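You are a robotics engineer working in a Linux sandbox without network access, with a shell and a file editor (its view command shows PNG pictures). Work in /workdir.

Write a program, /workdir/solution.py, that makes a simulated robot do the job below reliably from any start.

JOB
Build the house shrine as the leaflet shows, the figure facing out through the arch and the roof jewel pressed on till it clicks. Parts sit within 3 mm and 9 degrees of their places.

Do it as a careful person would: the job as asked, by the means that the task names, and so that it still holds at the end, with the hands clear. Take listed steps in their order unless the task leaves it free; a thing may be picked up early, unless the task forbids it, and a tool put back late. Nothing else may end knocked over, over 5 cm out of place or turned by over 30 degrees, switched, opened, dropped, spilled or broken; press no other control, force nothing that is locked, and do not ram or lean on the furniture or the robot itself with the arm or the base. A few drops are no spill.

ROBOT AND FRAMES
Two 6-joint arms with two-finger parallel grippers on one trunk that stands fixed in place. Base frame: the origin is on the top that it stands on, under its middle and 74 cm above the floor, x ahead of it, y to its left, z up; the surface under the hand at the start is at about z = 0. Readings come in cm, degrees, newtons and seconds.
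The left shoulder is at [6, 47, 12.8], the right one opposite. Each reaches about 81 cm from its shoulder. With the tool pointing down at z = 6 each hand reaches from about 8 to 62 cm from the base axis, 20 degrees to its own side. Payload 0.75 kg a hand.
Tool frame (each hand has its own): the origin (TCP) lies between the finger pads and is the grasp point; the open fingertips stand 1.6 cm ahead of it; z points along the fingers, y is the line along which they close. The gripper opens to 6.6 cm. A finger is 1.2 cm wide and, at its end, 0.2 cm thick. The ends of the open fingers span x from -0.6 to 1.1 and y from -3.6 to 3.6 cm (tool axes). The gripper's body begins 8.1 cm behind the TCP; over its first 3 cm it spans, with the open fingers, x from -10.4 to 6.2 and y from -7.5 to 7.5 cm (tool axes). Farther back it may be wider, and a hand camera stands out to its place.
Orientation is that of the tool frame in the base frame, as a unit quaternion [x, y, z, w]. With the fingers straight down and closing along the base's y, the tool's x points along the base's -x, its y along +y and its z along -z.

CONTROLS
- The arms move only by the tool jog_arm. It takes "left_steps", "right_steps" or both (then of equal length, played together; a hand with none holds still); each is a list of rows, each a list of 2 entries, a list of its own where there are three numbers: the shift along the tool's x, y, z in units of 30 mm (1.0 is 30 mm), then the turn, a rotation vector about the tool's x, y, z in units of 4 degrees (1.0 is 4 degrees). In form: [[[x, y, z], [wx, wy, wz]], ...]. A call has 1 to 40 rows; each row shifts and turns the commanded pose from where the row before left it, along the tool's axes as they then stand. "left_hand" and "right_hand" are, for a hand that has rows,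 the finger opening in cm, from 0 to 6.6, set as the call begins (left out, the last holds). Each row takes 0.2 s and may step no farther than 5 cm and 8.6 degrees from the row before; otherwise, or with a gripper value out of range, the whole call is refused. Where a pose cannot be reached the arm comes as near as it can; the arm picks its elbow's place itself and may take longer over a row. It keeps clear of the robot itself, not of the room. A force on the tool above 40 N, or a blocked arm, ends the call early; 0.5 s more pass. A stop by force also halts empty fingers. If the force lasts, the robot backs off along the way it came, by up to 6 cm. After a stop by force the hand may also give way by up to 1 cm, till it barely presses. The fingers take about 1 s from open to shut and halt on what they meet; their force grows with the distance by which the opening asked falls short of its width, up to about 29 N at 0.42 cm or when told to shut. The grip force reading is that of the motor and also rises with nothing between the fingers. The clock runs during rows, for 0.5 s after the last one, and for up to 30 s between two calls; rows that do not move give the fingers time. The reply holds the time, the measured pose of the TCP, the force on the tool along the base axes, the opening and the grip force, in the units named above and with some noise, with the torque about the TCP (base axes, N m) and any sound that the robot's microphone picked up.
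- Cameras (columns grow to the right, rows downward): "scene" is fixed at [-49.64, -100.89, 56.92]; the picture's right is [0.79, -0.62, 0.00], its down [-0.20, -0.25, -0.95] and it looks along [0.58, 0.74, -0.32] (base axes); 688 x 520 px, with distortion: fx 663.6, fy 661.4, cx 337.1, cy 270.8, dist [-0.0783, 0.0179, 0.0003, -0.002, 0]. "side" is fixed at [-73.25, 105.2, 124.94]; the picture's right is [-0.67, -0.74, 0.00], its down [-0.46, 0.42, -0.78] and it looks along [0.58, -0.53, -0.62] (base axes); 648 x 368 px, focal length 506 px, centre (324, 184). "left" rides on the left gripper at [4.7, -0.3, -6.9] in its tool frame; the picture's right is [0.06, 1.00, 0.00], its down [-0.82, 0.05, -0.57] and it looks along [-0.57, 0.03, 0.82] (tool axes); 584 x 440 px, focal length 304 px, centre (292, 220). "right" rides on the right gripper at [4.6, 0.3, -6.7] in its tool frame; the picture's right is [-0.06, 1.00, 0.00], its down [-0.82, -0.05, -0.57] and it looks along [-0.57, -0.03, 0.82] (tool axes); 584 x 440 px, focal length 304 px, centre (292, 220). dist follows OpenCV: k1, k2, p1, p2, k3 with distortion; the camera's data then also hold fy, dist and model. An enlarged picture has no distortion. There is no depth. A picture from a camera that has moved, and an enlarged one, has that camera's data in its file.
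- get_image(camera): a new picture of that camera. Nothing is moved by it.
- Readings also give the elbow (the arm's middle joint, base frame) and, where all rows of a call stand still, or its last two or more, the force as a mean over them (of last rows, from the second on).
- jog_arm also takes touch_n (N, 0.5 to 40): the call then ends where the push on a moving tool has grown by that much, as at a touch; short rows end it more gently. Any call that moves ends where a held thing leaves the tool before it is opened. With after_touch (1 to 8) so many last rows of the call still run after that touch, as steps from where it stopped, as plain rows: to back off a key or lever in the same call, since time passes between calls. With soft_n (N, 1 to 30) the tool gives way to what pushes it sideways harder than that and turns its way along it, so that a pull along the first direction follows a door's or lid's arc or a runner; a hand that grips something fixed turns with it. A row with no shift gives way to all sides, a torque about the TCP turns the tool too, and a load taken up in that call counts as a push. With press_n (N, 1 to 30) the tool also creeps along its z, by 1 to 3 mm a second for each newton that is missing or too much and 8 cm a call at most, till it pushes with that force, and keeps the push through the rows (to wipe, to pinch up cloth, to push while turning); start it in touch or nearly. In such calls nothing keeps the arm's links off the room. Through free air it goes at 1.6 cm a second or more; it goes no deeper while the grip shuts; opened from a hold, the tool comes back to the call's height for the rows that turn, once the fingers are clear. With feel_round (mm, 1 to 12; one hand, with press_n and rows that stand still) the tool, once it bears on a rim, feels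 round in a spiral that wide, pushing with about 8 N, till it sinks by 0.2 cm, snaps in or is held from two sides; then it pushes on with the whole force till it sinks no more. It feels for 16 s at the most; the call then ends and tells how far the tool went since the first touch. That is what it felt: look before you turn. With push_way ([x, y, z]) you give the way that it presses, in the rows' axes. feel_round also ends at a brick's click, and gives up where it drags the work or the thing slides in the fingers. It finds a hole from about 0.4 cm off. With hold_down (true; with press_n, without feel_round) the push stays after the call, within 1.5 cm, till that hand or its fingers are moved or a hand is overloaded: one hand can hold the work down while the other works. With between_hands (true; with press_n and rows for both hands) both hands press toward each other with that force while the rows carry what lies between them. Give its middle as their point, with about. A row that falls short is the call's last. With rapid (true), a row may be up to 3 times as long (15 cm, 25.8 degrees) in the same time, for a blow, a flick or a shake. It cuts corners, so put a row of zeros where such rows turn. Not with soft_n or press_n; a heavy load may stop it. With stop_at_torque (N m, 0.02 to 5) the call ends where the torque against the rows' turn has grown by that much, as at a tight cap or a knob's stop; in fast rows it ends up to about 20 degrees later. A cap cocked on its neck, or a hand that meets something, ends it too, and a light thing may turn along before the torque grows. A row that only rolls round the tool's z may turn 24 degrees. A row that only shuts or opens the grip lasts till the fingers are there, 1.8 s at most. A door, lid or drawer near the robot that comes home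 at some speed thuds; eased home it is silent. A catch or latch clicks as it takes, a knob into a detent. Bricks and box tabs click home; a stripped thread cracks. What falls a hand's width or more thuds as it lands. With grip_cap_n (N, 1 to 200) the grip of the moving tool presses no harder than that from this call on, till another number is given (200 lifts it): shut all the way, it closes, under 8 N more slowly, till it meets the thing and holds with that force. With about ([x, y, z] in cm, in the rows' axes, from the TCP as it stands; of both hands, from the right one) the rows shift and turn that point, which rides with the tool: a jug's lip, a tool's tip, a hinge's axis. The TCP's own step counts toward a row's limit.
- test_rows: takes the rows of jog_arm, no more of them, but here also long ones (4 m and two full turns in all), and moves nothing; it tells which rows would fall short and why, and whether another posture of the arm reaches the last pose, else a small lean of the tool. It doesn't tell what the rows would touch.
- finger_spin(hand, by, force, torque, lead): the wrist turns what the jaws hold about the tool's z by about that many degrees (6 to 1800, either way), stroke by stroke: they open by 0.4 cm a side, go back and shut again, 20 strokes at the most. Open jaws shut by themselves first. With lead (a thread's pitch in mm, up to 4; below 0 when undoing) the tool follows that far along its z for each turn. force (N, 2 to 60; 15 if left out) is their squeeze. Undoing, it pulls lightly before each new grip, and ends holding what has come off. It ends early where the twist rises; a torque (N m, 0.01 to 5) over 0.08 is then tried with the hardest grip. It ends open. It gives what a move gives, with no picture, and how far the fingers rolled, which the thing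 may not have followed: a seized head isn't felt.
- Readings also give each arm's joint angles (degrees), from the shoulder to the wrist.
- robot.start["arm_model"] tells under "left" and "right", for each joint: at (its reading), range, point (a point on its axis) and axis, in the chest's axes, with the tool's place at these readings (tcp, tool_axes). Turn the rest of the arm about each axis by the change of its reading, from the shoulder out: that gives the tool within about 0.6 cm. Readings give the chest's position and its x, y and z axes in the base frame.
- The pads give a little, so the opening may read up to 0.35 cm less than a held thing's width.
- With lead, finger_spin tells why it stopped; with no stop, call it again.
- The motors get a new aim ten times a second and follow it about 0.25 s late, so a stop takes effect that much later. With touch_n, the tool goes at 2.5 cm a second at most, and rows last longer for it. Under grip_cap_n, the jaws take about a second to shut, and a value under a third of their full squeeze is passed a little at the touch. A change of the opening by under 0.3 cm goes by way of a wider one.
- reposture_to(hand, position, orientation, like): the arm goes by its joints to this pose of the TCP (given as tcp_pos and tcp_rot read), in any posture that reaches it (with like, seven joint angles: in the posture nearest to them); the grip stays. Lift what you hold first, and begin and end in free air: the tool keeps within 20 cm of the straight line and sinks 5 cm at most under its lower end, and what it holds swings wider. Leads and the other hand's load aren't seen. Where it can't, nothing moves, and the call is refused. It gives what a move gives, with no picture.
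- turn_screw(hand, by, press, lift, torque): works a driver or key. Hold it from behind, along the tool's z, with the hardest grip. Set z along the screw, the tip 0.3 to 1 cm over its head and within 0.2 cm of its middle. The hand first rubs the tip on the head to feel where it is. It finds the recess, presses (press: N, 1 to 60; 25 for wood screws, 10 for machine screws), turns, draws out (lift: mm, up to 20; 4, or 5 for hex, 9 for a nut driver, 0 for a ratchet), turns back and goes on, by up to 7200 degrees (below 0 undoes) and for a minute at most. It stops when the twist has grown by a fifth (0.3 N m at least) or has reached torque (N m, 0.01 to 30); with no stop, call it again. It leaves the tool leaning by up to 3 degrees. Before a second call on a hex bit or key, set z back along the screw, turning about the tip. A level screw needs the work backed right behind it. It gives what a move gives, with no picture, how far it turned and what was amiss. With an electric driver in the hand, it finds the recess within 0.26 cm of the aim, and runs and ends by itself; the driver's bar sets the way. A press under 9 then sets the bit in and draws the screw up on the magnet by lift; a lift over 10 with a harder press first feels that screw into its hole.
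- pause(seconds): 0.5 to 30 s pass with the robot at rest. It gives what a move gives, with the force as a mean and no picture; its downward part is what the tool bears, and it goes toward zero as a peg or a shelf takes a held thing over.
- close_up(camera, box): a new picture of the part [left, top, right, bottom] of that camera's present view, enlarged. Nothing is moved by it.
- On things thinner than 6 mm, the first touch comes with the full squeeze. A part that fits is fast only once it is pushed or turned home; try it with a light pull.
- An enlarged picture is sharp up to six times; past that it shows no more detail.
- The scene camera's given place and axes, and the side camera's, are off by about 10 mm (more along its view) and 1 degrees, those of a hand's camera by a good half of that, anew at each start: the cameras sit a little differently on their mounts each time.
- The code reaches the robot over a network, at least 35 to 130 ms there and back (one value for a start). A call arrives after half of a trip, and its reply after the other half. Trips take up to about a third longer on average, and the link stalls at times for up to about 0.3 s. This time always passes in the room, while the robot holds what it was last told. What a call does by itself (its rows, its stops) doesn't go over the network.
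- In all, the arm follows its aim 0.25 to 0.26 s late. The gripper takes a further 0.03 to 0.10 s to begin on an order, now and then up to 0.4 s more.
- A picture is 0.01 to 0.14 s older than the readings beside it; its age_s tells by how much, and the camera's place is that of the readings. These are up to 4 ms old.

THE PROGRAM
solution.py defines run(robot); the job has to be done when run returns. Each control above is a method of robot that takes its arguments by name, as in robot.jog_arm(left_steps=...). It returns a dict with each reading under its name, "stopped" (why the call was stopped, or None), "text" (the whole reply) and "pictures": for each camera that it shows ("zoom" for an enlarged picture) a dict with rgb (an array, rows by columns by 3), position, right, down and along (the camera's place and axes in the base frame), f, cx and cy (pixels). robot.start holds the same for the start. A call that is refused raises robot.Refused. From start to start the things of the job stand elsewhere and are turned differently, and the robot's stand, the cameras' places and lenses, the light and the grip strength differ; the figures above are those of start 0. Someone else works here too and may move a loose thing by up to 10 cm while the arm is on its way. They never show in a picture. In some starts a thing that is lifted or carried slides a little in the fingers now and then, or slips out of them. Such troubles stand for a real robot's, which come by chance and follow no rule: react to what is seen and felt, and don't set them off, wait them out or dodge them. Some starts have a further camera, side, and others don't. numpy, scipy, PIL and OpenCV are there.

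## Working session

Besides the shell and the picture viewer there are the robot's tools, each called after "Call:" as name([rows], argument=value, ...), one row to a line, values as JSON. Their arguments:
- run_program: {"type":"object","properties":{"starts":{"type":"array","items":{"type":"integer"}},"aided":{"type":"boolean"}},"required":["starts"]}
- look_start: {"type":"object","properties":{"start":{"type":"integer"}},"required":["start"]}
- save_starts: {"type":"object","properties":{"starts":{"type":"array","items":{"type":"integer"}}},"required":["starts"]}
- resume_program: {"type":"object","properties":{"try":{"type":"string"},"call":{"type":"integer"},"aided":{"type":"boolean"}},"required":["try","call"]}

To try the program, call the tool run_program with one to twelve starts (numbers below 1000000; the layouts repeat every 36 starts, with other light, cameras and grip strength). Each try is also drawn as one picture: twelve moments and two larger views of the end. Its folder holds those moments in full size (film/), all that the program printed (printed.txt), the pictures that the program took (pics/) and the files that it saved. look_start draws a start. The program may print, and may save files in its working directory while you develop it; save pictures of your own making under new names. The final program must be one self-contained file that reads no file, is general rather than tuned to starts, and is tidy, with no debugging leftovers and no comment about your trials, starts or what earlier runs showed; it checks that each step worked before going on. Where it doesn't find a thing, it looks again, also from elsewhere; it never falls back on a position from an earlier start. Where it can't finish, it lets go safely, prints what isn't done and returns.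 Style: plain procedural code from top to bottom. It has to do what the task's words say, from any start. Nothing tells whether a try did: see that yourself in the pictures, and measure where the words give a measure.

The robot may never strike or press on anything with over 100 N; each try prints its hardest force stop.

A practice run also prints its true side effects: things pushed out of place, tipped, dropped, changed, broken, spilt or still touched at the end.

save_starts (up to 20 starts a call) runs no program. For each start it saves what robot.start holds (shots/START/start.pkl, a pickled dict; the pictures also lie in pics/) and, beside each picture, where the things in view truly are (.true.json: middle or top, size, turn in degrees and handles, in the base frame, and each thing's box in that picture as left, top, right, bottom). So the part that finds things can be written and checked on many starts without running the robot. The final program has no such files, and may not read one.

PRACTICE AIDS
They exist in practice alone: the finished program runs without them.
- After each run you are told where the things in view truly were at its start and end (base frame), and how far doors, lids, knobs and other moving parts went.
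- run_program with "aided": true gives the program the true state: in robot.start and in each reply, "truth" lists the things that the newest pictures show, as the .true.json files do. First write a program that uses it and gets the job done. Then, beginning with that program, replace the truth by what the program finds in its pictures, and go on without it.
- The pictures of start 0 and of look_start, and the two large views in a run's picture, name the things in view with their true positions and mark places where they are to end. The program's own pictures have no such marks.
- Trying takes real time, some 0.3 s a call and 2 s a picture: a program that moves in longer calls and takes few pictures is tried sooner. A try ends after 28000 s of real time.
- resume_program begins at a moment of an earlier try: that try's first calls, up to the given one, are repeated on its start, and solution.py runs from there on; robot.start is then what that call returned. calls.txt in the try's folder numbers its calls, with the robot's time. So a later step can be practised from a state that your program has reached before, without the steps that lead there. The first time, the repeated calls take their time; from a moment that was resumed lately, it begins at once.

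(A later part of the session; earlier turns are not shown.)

```bash
cd /workdir; cat src/d_models.py src/e_arm.py src/f_plan.py
```

```text
# ---------------------------------------------------------------- shapes of the gripper and of the kit

def fingers(gap, whole=True):
    """The fingers in the tool frame; their tapered ends alone, or with the part next to the camera."""
    pieces = []
    for s in (-1, 1):
        ends = [(x, s * (gap / 2 + y), 1.6) for x in (-0.223, 0.77) for y in (0.0, 0.165)]
        ends += [(x, s * (gap / 2 + y), -3.0) for x in (-1.787, 1.721) for y in (0.412, 2.075)]
        pieces.append(solid(ends, 'black', False))
        if whole:
            roots = [(x, s * (gap / 2 + y), z) for x0, x1, y0, y1, z in
                     ((-1.8, 1.7, 0.4, 2.1, -2.9), (-2.6, 2.45, 0.45, 2.5, -4.2), (-2.6, 2.45, 0.5, 2.9, -5.6))
                     for x in (x0, x1) for y in (y0, y1)]
            pieces.append(solid(roots, 'black', False))
    return pieces


def pit(a, b, z, x=0.0, y=0.0):
    return box(a, b, z - 0.004, z + 0.004, 'pit', x, y)


def peg(a, top, z0, z1, z2, x=0.0, y=0.0):
    return stack([(a, a, z0), (a, a, z1), (top, top, z2)], 'tan', x, y)


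def limb(a, b, radius, stuff):
    """A rod with round ends."""
    ball = unit([(i, j, k) for i in (-1, 0, 1) for j in (-1, 0, 1) for k in (-1, 0, 1) if i or j or k]) * radius
    return solid(np.r_[ball + a, ball + b], stuff, False)


def eave(i, j):
    """An upturned corner of the roof."""
    points = [(8.2, 8.2, 0.6), (8.2, 8.2, 1.45), (5, 5, 0), (5, 5, 1.65), (8.13, 5, 0), (5, 8.13, 0), (8.13, 5, 0.75), (5, 8.13, 0.75)]
    return solid(np.array(points) * (i, j, 1), 'slate', False)


DECK = 2.4
CORNERS = [(-1, 1), (1, 1), (-1, -1), (1, -1)]
PANEL = [(3.7, 0), (3.95, 0.25), (3.95, 11.55), (3.7, 11.8)]
SHAPES = dict(
    base=[box(7.5, 9.8, 0, 1.15, 'black'), box(7.1, 9.4, 1.15, DECK, 'red'), pit(1.03, 0.28, DECK, 0, 5.7), peg(0.47, 0.33, DECK, 3.1, 3.3, 0, 2.7)]
    + [pit(0.53, 0.53, DECK, 4.5 * i, 3 + 4.5 * j) for i, j in CORNERS]
    + [turned([(r, DECK - 0.004), (r, DECK + 0.004)], 'pit', x, -6.9) for r, x in ((1.25, -5), (1.35, 0), (1.25, 5))],
    halo=[sheet([(1.3, 1.27), (2.0, 2.7), (2.55, 4), (2.75, 5.9), (2.6, 7.3), (2.3, 8.1), (1.3, 9.6), (0.02, 11.2)], 0.25, 'gold', False),
          box(1.27, 0.35, 1, 1.27, 'gold'), stack([(0.88, 0.13, 0), (0.98, 0.23, 0.1), (0.98, 0.23, 1)], 'gold')],
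    lotus=[turned([(1.8, 0), (1.8, 0.3)], 'gold'), turned([(1.8, 0.3), (2.2, 0.84), (2.11, 1.7)], 'gold', creases=True), peg(0.39, 0.27, 1.7, 2.38, 2.6)],
    figure=[turned(profile, 'robe', squash=0.8) for profile in (
        [(1.6, 0), (1.4, 2)], [(1.4, 2), (1.55, 3.9), (1.43, 5.03), (0.82, 5.66)], [(0.85, 5.6), (0.89, 6.37), (0.68, 7.02), (0.2, 7.43)])]
    + [box(0.14, 0.1, 0.55, 3.3, 'gold', 0, -1.25, False), turned([(0.15, 5.7), (0.44, 6.0), (0.44, 6.57), (0.15, 6.92)], 'tan', 0, -0.53, 0.75)]
    + [limb(a, (1.35 * s, -0.82, 3.36), 0.37, 'robe') for s in (-1, 1) for a in ((1.2 * s, -0.32, 4.7), (0, -1.46, 3.88))],
    post=[box(0.2875, 0.2875, 1, 13, 'red', 0.6125 * i, 0.6125 * j) for i, j in CORNERS]
    + [box(0.5, 0.5, 1, 13, 'red'), peg(0.35, 0.15, 13, 13.55, 14), peg(0.48, 0.36, 1, 0.25, 0)],
    plain=[sheet(PANEL, 0.25, 'brown')], lattice=[sheet(PANEL, 0.25, 'tan')],
    arch=[solid([(s * x, y, z) for x, z in PANEL + [(2.75, 0), (2.75, 11.8)] for y in (-0.25, 0.25)], 'gold') for s in (-1, 1)]
    + [box(2.75, 0.25, 0, 0.85, 'gold'), box(2.75, 0.25, 10.3, 11.8, 'gold')],
    bowl=[turned([(1.19, 0), (1.29, 0.1), (1.29, 0.8)], 'brown'), turned([(1.46, 2.796), (1.46, 2.804)], 'black'),
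          turned([(1.29, 0.8), (1.9, 1.3), (2.0, 1.7), (2.0, 2.6), (1.91, 2.8)], 'brown')],
    candlestick=[turned([(1.11, 0), (1.19, 0.08), (1.19, 0.87), (0.59, 1.28)], 'brown'), turned([(0.59, 1.28), (0.59, 3.55)], 'brown'),
                 turned([(0.59, 2.97), (0.78, 3.29), (0.59, 3.55)], 'brown'), turned([(0.59, 3.55), (0.99, 4.09), (0.99, 4.34)], 'brown'),
                 turned([(0.49, 4.34), (0.49, 6.19), (0.1, 6.4)], 'red')],
    lid=[turned([(1.3, 0), (1.4, 0.1), (1.4, 0.62)], 'gold'), turned([(1.9, 0.62), (1.9, 0.89), (1.34, 1.38), (0.62, 1.7)], 'gold'),
         turned([(0.62, 1.7), (0.62, 2.63), (0.29, 2.91)], 'gold')],
    ceiling=[stack([(5.6, 5.6, 0), (6.2, 6.2, 0.6), (6.2, 6.2, 1)], 'red'), peg(1.5, 1.3, 1, 2.15, 2.4)]
    + [pit(0.4, 0.4, z, 4.5 * i, 4.5 * j) for i, j in CORNERS for z in (0, 1)],
    roof=[stack([(a, b, 0), (a, b, 0.72), (min(a, 4.7), min(b, 4.7), 1.8)], 'slate', creases=False) for a, b in ((8.13, 5), (5, 8.13))]
    + [stack([(4.7, 4.7, 1.8), (1.68, 1.68, 3.8)], 'slate', creases=False), box(1.68, 1.68, 3.8, 5.12, 'gold'),
       turned([(0.26, 5.12), (0.26, 5.85), (0.16, 6.0)], 'gold')] + [eave(i, j) for i, j in CORNERS],
    jewel=[turned([(0.8, 0), (0.8, 0.3)], 'gold'), turned([(0.8, 0.3), (1.05, 0.8), (1.14, 1.4), (1.0, 2.0), (0.5, 2.6), (0.07, 3.3)], 'gold')],
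    rack=[box(4.63, 10.76, 0, 1.8, 'tan')], holder=[box(9.85, 2.9, 0, 2, 'tan')], leaflet=[box(0.05, 21.07, 0, 30.1, 'paper')])

# Rough solids for keeping clear: half width, half depth, bottom, top, corner radius.
BLOCKS = dict(
    base=[(7.5, 9.8, 0, DECK, 0)], halo=[(2.75, 0.35, 1, 8.5, 0), (1.4, 0.35, 0, 11.2, 0)], lotus=[(2.2, 2.2, 0, 1.7, 2.2), (0.4, 0.4, 0, 2.6, 0)],
    figure=[(1.7, 1.5, 0, 5.6, 1.2), (0.9, 0.9, 0, 7.4, 0.9)], post=[(0.9, 0.9, 1, 13, 0), (0.4, 0.4, 0, 14, 0)],
    plain=[(3.95, 0.25, 0, 11.8, 0)], lattice=[(3.95, 0.25, 0, 11.8, 0)], arch=[(3.95, 0.25, 0, 11.8, 0)],
    bowl=[(2, 2, 0, 2.8, 2)], candlestick=[(1.2, 1.2, 0, 1.2, 1.2), (1, 1, 0, 4.4, 1), (0.5, 0.5, 0, 6.4, 0.5)],
    lid=[(1.9, 1.9, 0, 1.4, 1.9), (0.65, 0.65, 0, 3, 0.65)], ceiling=[(6.2, 6.2, 0, 1, 0), (1.5, 1.5, 0, 2.4, 0)],
    roof=[(8.2, 8.2, 0, 1.5, 0), (4, 4, 0, 3, 0), (1.7, 1.7, 0, 5.1, 0), (0.3, 0.3, 0, 6, 0.3)], jewel=[(1.15, 1.15, 0, 3.3, 1.15)],
    rack=[(4.7, 10.8, 0, 1.8, 0)], holder=[(9.9, 2.9, 0, 2, 0)], leaflet=[(0.3, 21.2, 0, 30.2, 0)])

# How the parts stand in the rack and in the holder.
STORED = dict(
    rack={'halo': flat(0, -8.92, 1), 'plain': flat(0, -4.38, 0.6), 'lattice 1': flat(0, 0.03, 0.6), 'arch': flat(0, 4.43, 0.6),
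          'lattice 2': flat(0, 8.84, 0.6)},
    holder={'post %d' % (n + 1): flat(5 * n - 7.5, 0, 1) for n in range(4)})


# ---------------------------------------------------------------- moving the arms and taking pictures

NOMINAL = {h: SHOULDER[h].copy() for h in SIDE}
BAND = np.array([0.15, 0.6, 0.35, 0.15, 0.25, 0.12])
WIDE = 6.6
DETAIL = 30.0  # pixels to a cm in enlarged pictures
ARM = {h: dict(offset=np.zeros(6), held=None, white=None) for h in SIDE}
LINK = dict(robot=None, reply=None)


class Trouble(Exception):
    """A step did not go as planned."""


def other(h):
    return 'right' if h == 'left' else 'left'


def read_pose(reply, h):
    return pose(reply[h + '_tcp_pos'], Rotation.from_quat(reply[h + '_tcp_rot']).as_matrix())


def take_in(reply):
    LINK['reply'] = reply
    for h, arm in ARM.items():
        arm['q'] = inverse(h, moved(read_pose(reply, h), SHOULDER[h] - NOMINAL[h])) + arm['offset']
        arm['gap'] = reply[h + '_finger_gap']
        arm['tool'] = forward(h, arm['q'])


def connect(robot):
    LINK['robot'] = robot
    take_in(robot.start)
    for h, arm in ARM.items():
        picture = robot.start['pictures'][h]
        axes = Rotation.from_matrix(np.c_[picture['right'], picture['down'], picture['along']]).as_matrix()
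        arm['mount'] = inv(arm['tool']) @ pose(picture['position'], axes)
        arm['lens'] = dict(f=picture['f'], c=np.array([picture['cx'], picture['cy']]), size=np.array(picture['rgb'].shape[1::-1]))
        arm['command'] = arm['q'].copy()


def send(h, commands, rest=0, **options):
    """Play joint commands as rows, then rest for some rows. Tells why the arm was stopped, if it was."""
    arm = ARM[h]
    poses = [forward(h, q - arm['offset']) for q in [arm['command']] + list(commands)]
    steps = [inv(a) @ b for a, b in zip(poses, poses[1:])] + [np.eye(4)] * rest
    rows = [[(s[:3, 3] / 3).tolist(), (np.degrees(to_vec(s[:3, :3])) / 4).tolist()] for s in steps]
    for first in range(0, len(rows), 40):
        take_in(LINK['robot'].jog_arm(**{h + '_steps': rows[first:first + 40]}, **options))
        if LINK['reply']['stopped']:
            arm['command'] = arm['q'].copy()
            return LINK['reply']['stopped']
    if len(commands):
        arm['command'] = commands[-1]
    return None


def led(h, path):
    """Commands for a path that run ahead of it by each joint's friction."""
    arm = ARM[h]
    lead, commands = np.clip(arm['command'] - arm['q'], -BAND, BAND), []
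    for a, b in zip([arm['q']] + list(path), path):
        lead = np.clip(lead + 4 * (b - a), -BAND, BAND)
        commands.append(b + lead)
    return commands


def paced(h, path, pace):
    """The rows of a path of joint angles, speeding up and slowing down gently; pace is the share of full speed."""
    path = np.array(path)
    fine = np.concatenate([np.linspace(a, b, 2 + int(np.abs(b - a).max() / 3))[:-1] for a, b in zip(path, path[1:])] + [path[-1:]])
    poses = [forward(h, q) for q in fine]
    steps = np.array([between(a, b) for a, b in zip(poses, poses[1:])])
    cost = np.max([np.linalg.norm(steps[:, :3], axis=1) / 4.0, np.degrees(np.linalg.norm(steps[:, 3:], axis=1)) / 7.2,
                   np.abs(np.diff(fine, axis=0)).max(1) / 9], axis=0) / pace
    along = np.r_[0, np.cumsum(cost)]
    count = int(np.ceil(along[-1])) + 2
    speed = np.minimum(np.minimum(np.arange(1, count + 1), np.arange(count, 0, -1)) / 3, 1)
    at = np.cumsum(speed) / speed.sum() * along[-1]
    return list(np.array([np.interp(at, along, joint) for joint in fine.T]).T)


def follow(h, legs, rest=2, pace=1.0, **options):
    """Run through legs of joint angles in free air, one after another."""
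    arm, rows = ARM[h], []
    arm['command'] = arm['q'] + np.clip(arm['command'] - arm['q'], -BAND, BAND)
    for leg in legs:
        rows += paced(h, [rows[-1] if rows else arm['q']] + list(leg), pace)
    stopped = send(h, led(h, rows), rest, **options)
    if stopped:
        raise Trouble('the %s arm was stopped: %s' % (h, stopped))
    arm['command'] = arm['q'] + np.clip(arm['command'] - arm['q'], -BAND, BAND)


def straight(h, A, B):
    """Joint angles along the straight way from one tool pose to another."""
    step = between(A, B)
    count = 1 + int(max(norm(step[:3]), np.degrees(norm(step[3:])) / 3))
    return [inverse(h, nudge(A, step * (i + 1) / count)) for i in range(count)]


def set_gap(h, gap, rest=4, **options):
    send(h, [], rest, **{h + '_hand': float(np.clip(gap, 0, WIDE))}, **options)


def whiteness(image):
    """The colour of the grey table."""
    a = image[::3, ::3].reshape(-1, 3).astype(np.float32)
    grey = (np.ptp(a, axis=1) < 0.3 * a.mean(1)) & (a.mean(1) > 70) & (a.mean(1) < 200)
    return np.median(a[grey], axis=0) if grey.sum() > 500 else np.float32(COLOURS['table'])


def camera(h, q=None):
    arm = ARM[h]
    return dict(arm['lens'], T=(arm['tool'] if q is None else forward(h, q)) @ arm['mount'])


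def look(h, points=None):
    """A picture of the hand's camera, enlarged round the points if there are any."""
    arm, picture = ARM[h], None
    if points is not None:
        size, far = arm['lens']['size'], norm(np.mean(points, axis=0) - camera(h)['T'][:3, 3])
        uv = np.clip(project(camera(h), points), 0, size)
        half = size * max(np.max((np.ptp(uv, axis=0) + 16) / size), arm['lens']['f'] / (DETAIL * far), 0.2) / 2
        if half[0] < 0.46 * size[0]:
            middle = np.clip((uv.min(0) + uv.max(0)) / 2, half, size - half)
            box_ = [int(round(v)) for v in np.r_[middle - half, middle + half]]
            picture = LINK['robot'].close_up(camera=h, box=box_)['pictures']['zoom']
    if picture is None:
        picture = LINK['robot'].get_image(camera=h)['pictures'][h]
    image = picture['rgb']
    return dict(camera(h), f=picture['f'], c=np.array([picture['cx'], picture['cy']]), img=image, layers={}, arm=h,
                read=arm['q'] - arm['offset'], gap=arm['gap'], hand=[(fingers(arm['gap']), arm['tool'])], partner=ARM[other(h)]['q'].copy(),
                white=whiteness(image) if arm['white'] is None else arm['white'])


# ---------------------------------------------------------------- keeping clear of things

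THINGS = {}
ROOM = dict(floor=15.0, wall=52.0)
DICE = np.random.default_rng(1)
FINGER_BALLS = [(x, y, z, r) for xs, y, z, r in (
    ((-0.1, 0.65), 0.13, 1.47, 0.13), ((-0.25, 0.27, 0.75), 0.33, 0.7, 0.26), ((-0.45, 0.75), 0.58, -0.3, 0.42), ((-0.7, 0.8), 0.85, -1.5, 0.6),
    ((-1, 1), 1.25, -3, 0.85), ((-1.5, 1.4), 1.5, -4.7, 1.15), ((-1.3, 1.3), 2.0, -6.8, 1.5)) for x in xs]
BODY_BALLS = [(0, y, -10, 2.3) for y in (-5.6, -2.8, 0, 2.8, 5.6)] + [
    (4.9, 0, -7.8, 1.8), (3.5, 0, -10.5, 2.5), (-4, 0, -12, 2.8), (-7.8, 0, -12.5, 3.4), (0, 0, -13.5, 3.8), (0, 0, -17, 3.4), (0, 0, -20.5, 3.6)]
FIXED_BALLS = np.array([(-max(z - 10, 0) * 0.4, 0, z, 5.5 if z < 13 else 3.5) for z in range(3, 70, 5)]
                       + [(*SHOULDER[h][:2], z, r) for h in SIDE for z, r in ((-4, 12), (5, 7.5))])


def kind_of(name):
    return name.split()[0]


def block_corners(kind):
    return np.array([(i * a, j * b, z) for a, b, z0, z1, _ in BLOCKS[kind] for i, j in CORNERS for z in (z0, z1)])


def frame_points(kind):
    """Points along the edges of a kind's rough solids."""
    points = []
    for a, b, z0, z1, r in BLOCKS[kind]:
        grid = np.stack(np.meshgrid(*[np.linspace(-1, 1, 2 + int(n / 0.7)) for n in (a, b, (z1 - z0) / 2)]), -1).reshape(-1, 3)
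        grid = grid[np.sum(np.abs(grid) == 1, axis=1) > 1]
        across = unit(grid[:, :2]) if r else grid[:, :2]
        points.append(np.c_[across * (a, b), z0 + (grid[:, 2] + 1) * (z1 - z0) / 2])
    return np.concatenate(points)


FRAMES = {kind: frame_points(kind) for kind in BLOCKS}


def hand_balls(gap, held=None):
    """Balls (x, y, z, radius) round the gripper and what it holds, in the tool frame."""
    balls = np.array([(x, s * (gap / 2 + y), z, r) for x, y, z, r in FINGER_BALLS for s in (-1, 1)] + BODY_BALLS)
    if held:
        points = apply(held[1], FRAMES[kind_of(held[0])])
        balls = np.r_[balls, np.c_[points, np.zeros(len(points))]]
    return balls


def arm_balls(h, q, hand):
    """The balls of the hand and of the links, in the base frame."""
    T, _, points = chain(h, q)
    share = np.linspace(0, 1, 7)[:, None]
    upper, fore = points[1] + share * (points[2] - points[1]), points[2] + share[1:-1] * (points[3] - points[2])
    return np.c_[apply(T, hand[:, :3]), hand[:, 3]], np.r_[np.c_[upper, np.full(7, 4.8)], np.c_[fore, (4.2, 4, 3.4, 3.2, 3.2)]]


def obstacles(h, skip=(), things=None, partner=True):
    """What an arm has to avoid: rounded boxes, and balls."""
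    frames, sizes = [pose((0, 0, 50))], [(0, 0, 0, 0)]
    for name, T in (THINGS if things is None else things).items():
        if name not in skip:
            for a, b, z0, z1, r in BLOCKS[kind_of(name)]:
                frames.append(inv(T @ pose((0, 0, (z0 + z1) / 2))))
                sizes.append((a, b, (z1 - z0) / 2, r))
    balls = [FIXED_BALLS]
    if partner:
        mate = ARM[other(h)]
        balls += arm_balls(other(h), mate['q'], hand_balls(mate['gap'], mate['held']))
    return dict(frames=np.array(frames), sizes=np.array(sizes), balls=np.concatenate(balls))


def box_distance(points, space):
    """The distance of each point from the nearest rounded box."""
    local = np.abs(points @ space['frames'][:, :3, :3].transpose(0, 2, 1) + space['frames'][:, None, :3, 3])
    sizes = space['sizes'][:, None]
    side = local[..., :2] - sizes[..., :2] + sizes[..., 3:]
    side = np.linalg.norm(np.maximum(side, 0), axis=2) + np.minimum(side.max(2), 0) - sizes[..., 3]
    up = local[..., 2] - sizes[..., 2]
    return (np.hypot(np.maximum(side, 0), np.maximum(up, 0)) + np.minimum(np.maximum(side, up), 0)).min(0)


def ball_distance(a, b):
    return (cdist(a[:, :3], b[:, :3]) - a[:, 3:] - b[:, 3]).min()


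def clearance(h, q, hand, space, floor=None):
    """The room left round an arm (cm)."""
    front, links = arm_balls(h, q, hand)
    balls = np.r_[front, links[7:]]
    room = min(np.min(box_distance(balls[:, :3], space) - balls[:, 3]), ball_distance(balls, space['balls']),
               ball_distance(front, links[:9]), np.min(ROOM['wall'] - balls[:, 0] - balls[:, 3]))
    height = balls[:, 2] - balls[:, 3]
    if floor is None:
        return min(room, np.min(height - np.maximum(ROOM['floor'], np.minimum(np.abs(balls[:, 1]) - 48, 15))))
    return min(room, height[balls[:, 3] > 1].min()) if height[balls[:, 3] > 0].min() > floor else -1.0


def route(h, goal, margin=2.0):
    """Legs of joint angles that take an arm to the goal with room to spare, or None."""
    arm, space = ARM[h], obstacles(h)
    hand, nodes = hand_balls(arm['gap'], arm['held']), [arm['q'], goal]
    ends = [clearance(h, q, hand, space) for q in nodes]

    def roomy(q):
        need = min([margin] + [room - 0.2 + 0.08 * np.abs(q - end).max() for room, end in zip(ends, nodes)])
        return clearance(h, q, hand, space) > need

    def free(i, j):
        count = 2 + int(np.sum(np.abs(nodes[i] - nodes[j]) * (1, 1, 0.8, 0.5, 0.5, 0.2)) / 2.2)
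        return all(roomy(q) for q in DICE.permutation(np.linspace(nodes[i], nodes[j], count + 1)[1:-1]))

    known = {}
    for extra in (0, 40, 120, 240):
        for n in range(extra):
            if n % 3:
                share = np.clip(DICE.uniform(-0.3, 1.3), 0, 1)
                q = nodes[0] + share * (goal - nodes[0]) + DICE.normal((0, -8, -3, 0, 0, 0), (12, 12, 14, 15, 18, 15)) * (0.7 + extra / 200)
            else:
                q = inverse(h, moved(forward(h, nodes[n % 2]), DICE.normal((0, 0, 1), 0.55) * DICE.uniform(2, 14)))
            q = np.clip(q, LOWEST, HIGHEST)
            if roomy(q):
                nodes.append(q)
        scaled = np.array(nodes) * (1, 1, 0.8, 0.6, 0.6, 0.5)
        cost = cdist(scaled, scaled) + 12
        for (i, j), fine in known.items():
            cost[i, j] = cost[j, i] = cost[i, j] if fine else 0
        for _ in range(150):
            total, before = dijkstra(cost, indices=0, return_predecessors=True)
            if np.isinf(total[1]):
                break
            way = [1]
            while way[0]:
                way.insert(0, before[way[0]])
            for i, j in zip(way, way[1:]):
                if (i, j) not in known:
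                    known[i, j] = known[j, i] = free(i, j)
                if not known[i, j]:
                    cost[i, j] = cost[j, i] = 0
                    break
            else:
                return [[nodes[i]] for i in way[1:]]
    return None


def go(h, goal, rest=2, then=()):
    """Take an arm round all obstacles to the goal, and on through further legs."""
    legs = route(h, goal)
    if legs is None:
        raise Trouble('no free way for the %s arm' % h)
    follow(h, legs + list(then), rest, 0.8 if ARM[h]['held'] else 1.0)


def park(h):
    home = inverse(h, pose((22, 33 * SIDE[h], 28), aim(-35 * SIDE[h])))
    if np.abs(home - ARM[h]['q']).max() > 5:
        go(h, home, 0)


def hidden_share(eye, points, space, more_balls):
    """How many of the points a box or a ball hides from the eye."""
    frames, sizes = space['frames'], space['sizes']
    half = sizes[:, None, :3] - sizes[:, None, 3:] * (0.15, 0.15, 0)
    start = points @ frames[:, :3, :3].transpose(0, 2, 1) + frames[:, None, :3, 3]
    way = (eye - points) @ frames[:, :3, :3].transpose(0, 2, 1) + 1e-9
    near, far = (-np.sign(way) * half - start) / way, (np.sign(way) * half - start) / way
    hidden = ((near.max(2) < far.min(2)) & (near.max(2) > 0.01) & (near.max(2) < 1)).any(0)
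    balls, way = np.r_[space['balls'], more_balls], eye - points
    arms = balls[:, None, :3] - points
    t = np.clip(np.sum(arms * way, axis=2) / np.sum(way * way, axis=1), 0, 1)
    return np.mean(hidden | (np.linalg.norm(arms - t[..., None] * way, axis=2) < balls[:, 3:]).any(0))


def vantages(h, points, far=(24, 38), rise=(25, 65), skip=(), unlike=(), spare=None):
    """Joint angles from which the hand's camera sees the points, the best first; unlike holds eyes to differ from."""
    arm, space, sight = ARM[h], obstacles(h), obstacles(h, skip)
    hand, centre, found = hand_balls(arm['gap'], arm['held']), np.mean(points, axis=0), []
    if spare is not None:
        space['balls'] = np.r_[space['balls'], spare]
    for _ in range(2500):
        back = turn_z(DICE.uniform(-np.pi, np.pi)) @ turn_y(-np.radians(DICE.uniform(*rise)))
        R = back @ turn_y(-np.pi / 2) @ turn_z(DICE.uniform(-np.pi, np.pi)) @ turn_z(np.pi / 2) @ turn_y(DICE.uniform(0, 0.4)) @ turn_z(-np.pi / 2)
        eye = centre + back[:, 0] * DICE.uniform(*far)
        T = pose(eye, R) @ inv(arm['mount'])
        q = inverse(h, T)
        if slack(q) < 2 or abs(q[3]) > 100 or clearance(h, q, hand, space) < 2.5:
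            continue
        uv = project(camera(h, q), points)
        outside = np.mean(np.any((uv < 10) | (uv > arm['lens']['size'] - 10), axis=1))
        hidden = hidden_share(eye, points, sight, np.c_[apply(T, hand[:28, :3]), hand[:28, 3] * 1.3])
        if hidden + outside > 0.7:
            continue
        alike = max([0] + [(unit(eye - centre) @ unit(e - centre)) ** 2 for e in unlike])
        found.append((5 * (hidden + outside) + 3 * alike + np.abs(q - arm['q']).max() / 100, len(found), q))
        if len(found) == 120:
            break
    return [q for cost, _, q in sorted(found)]


def face(h, points, **wishes):
    """Move a hand to where its camera sees the points, if it can."""
    for q in vantages(h, points, **wishes)[:4]:
        legs = route(h, q)
        if legs:
            follow(h, legs, 3)
            return True
    return False
```

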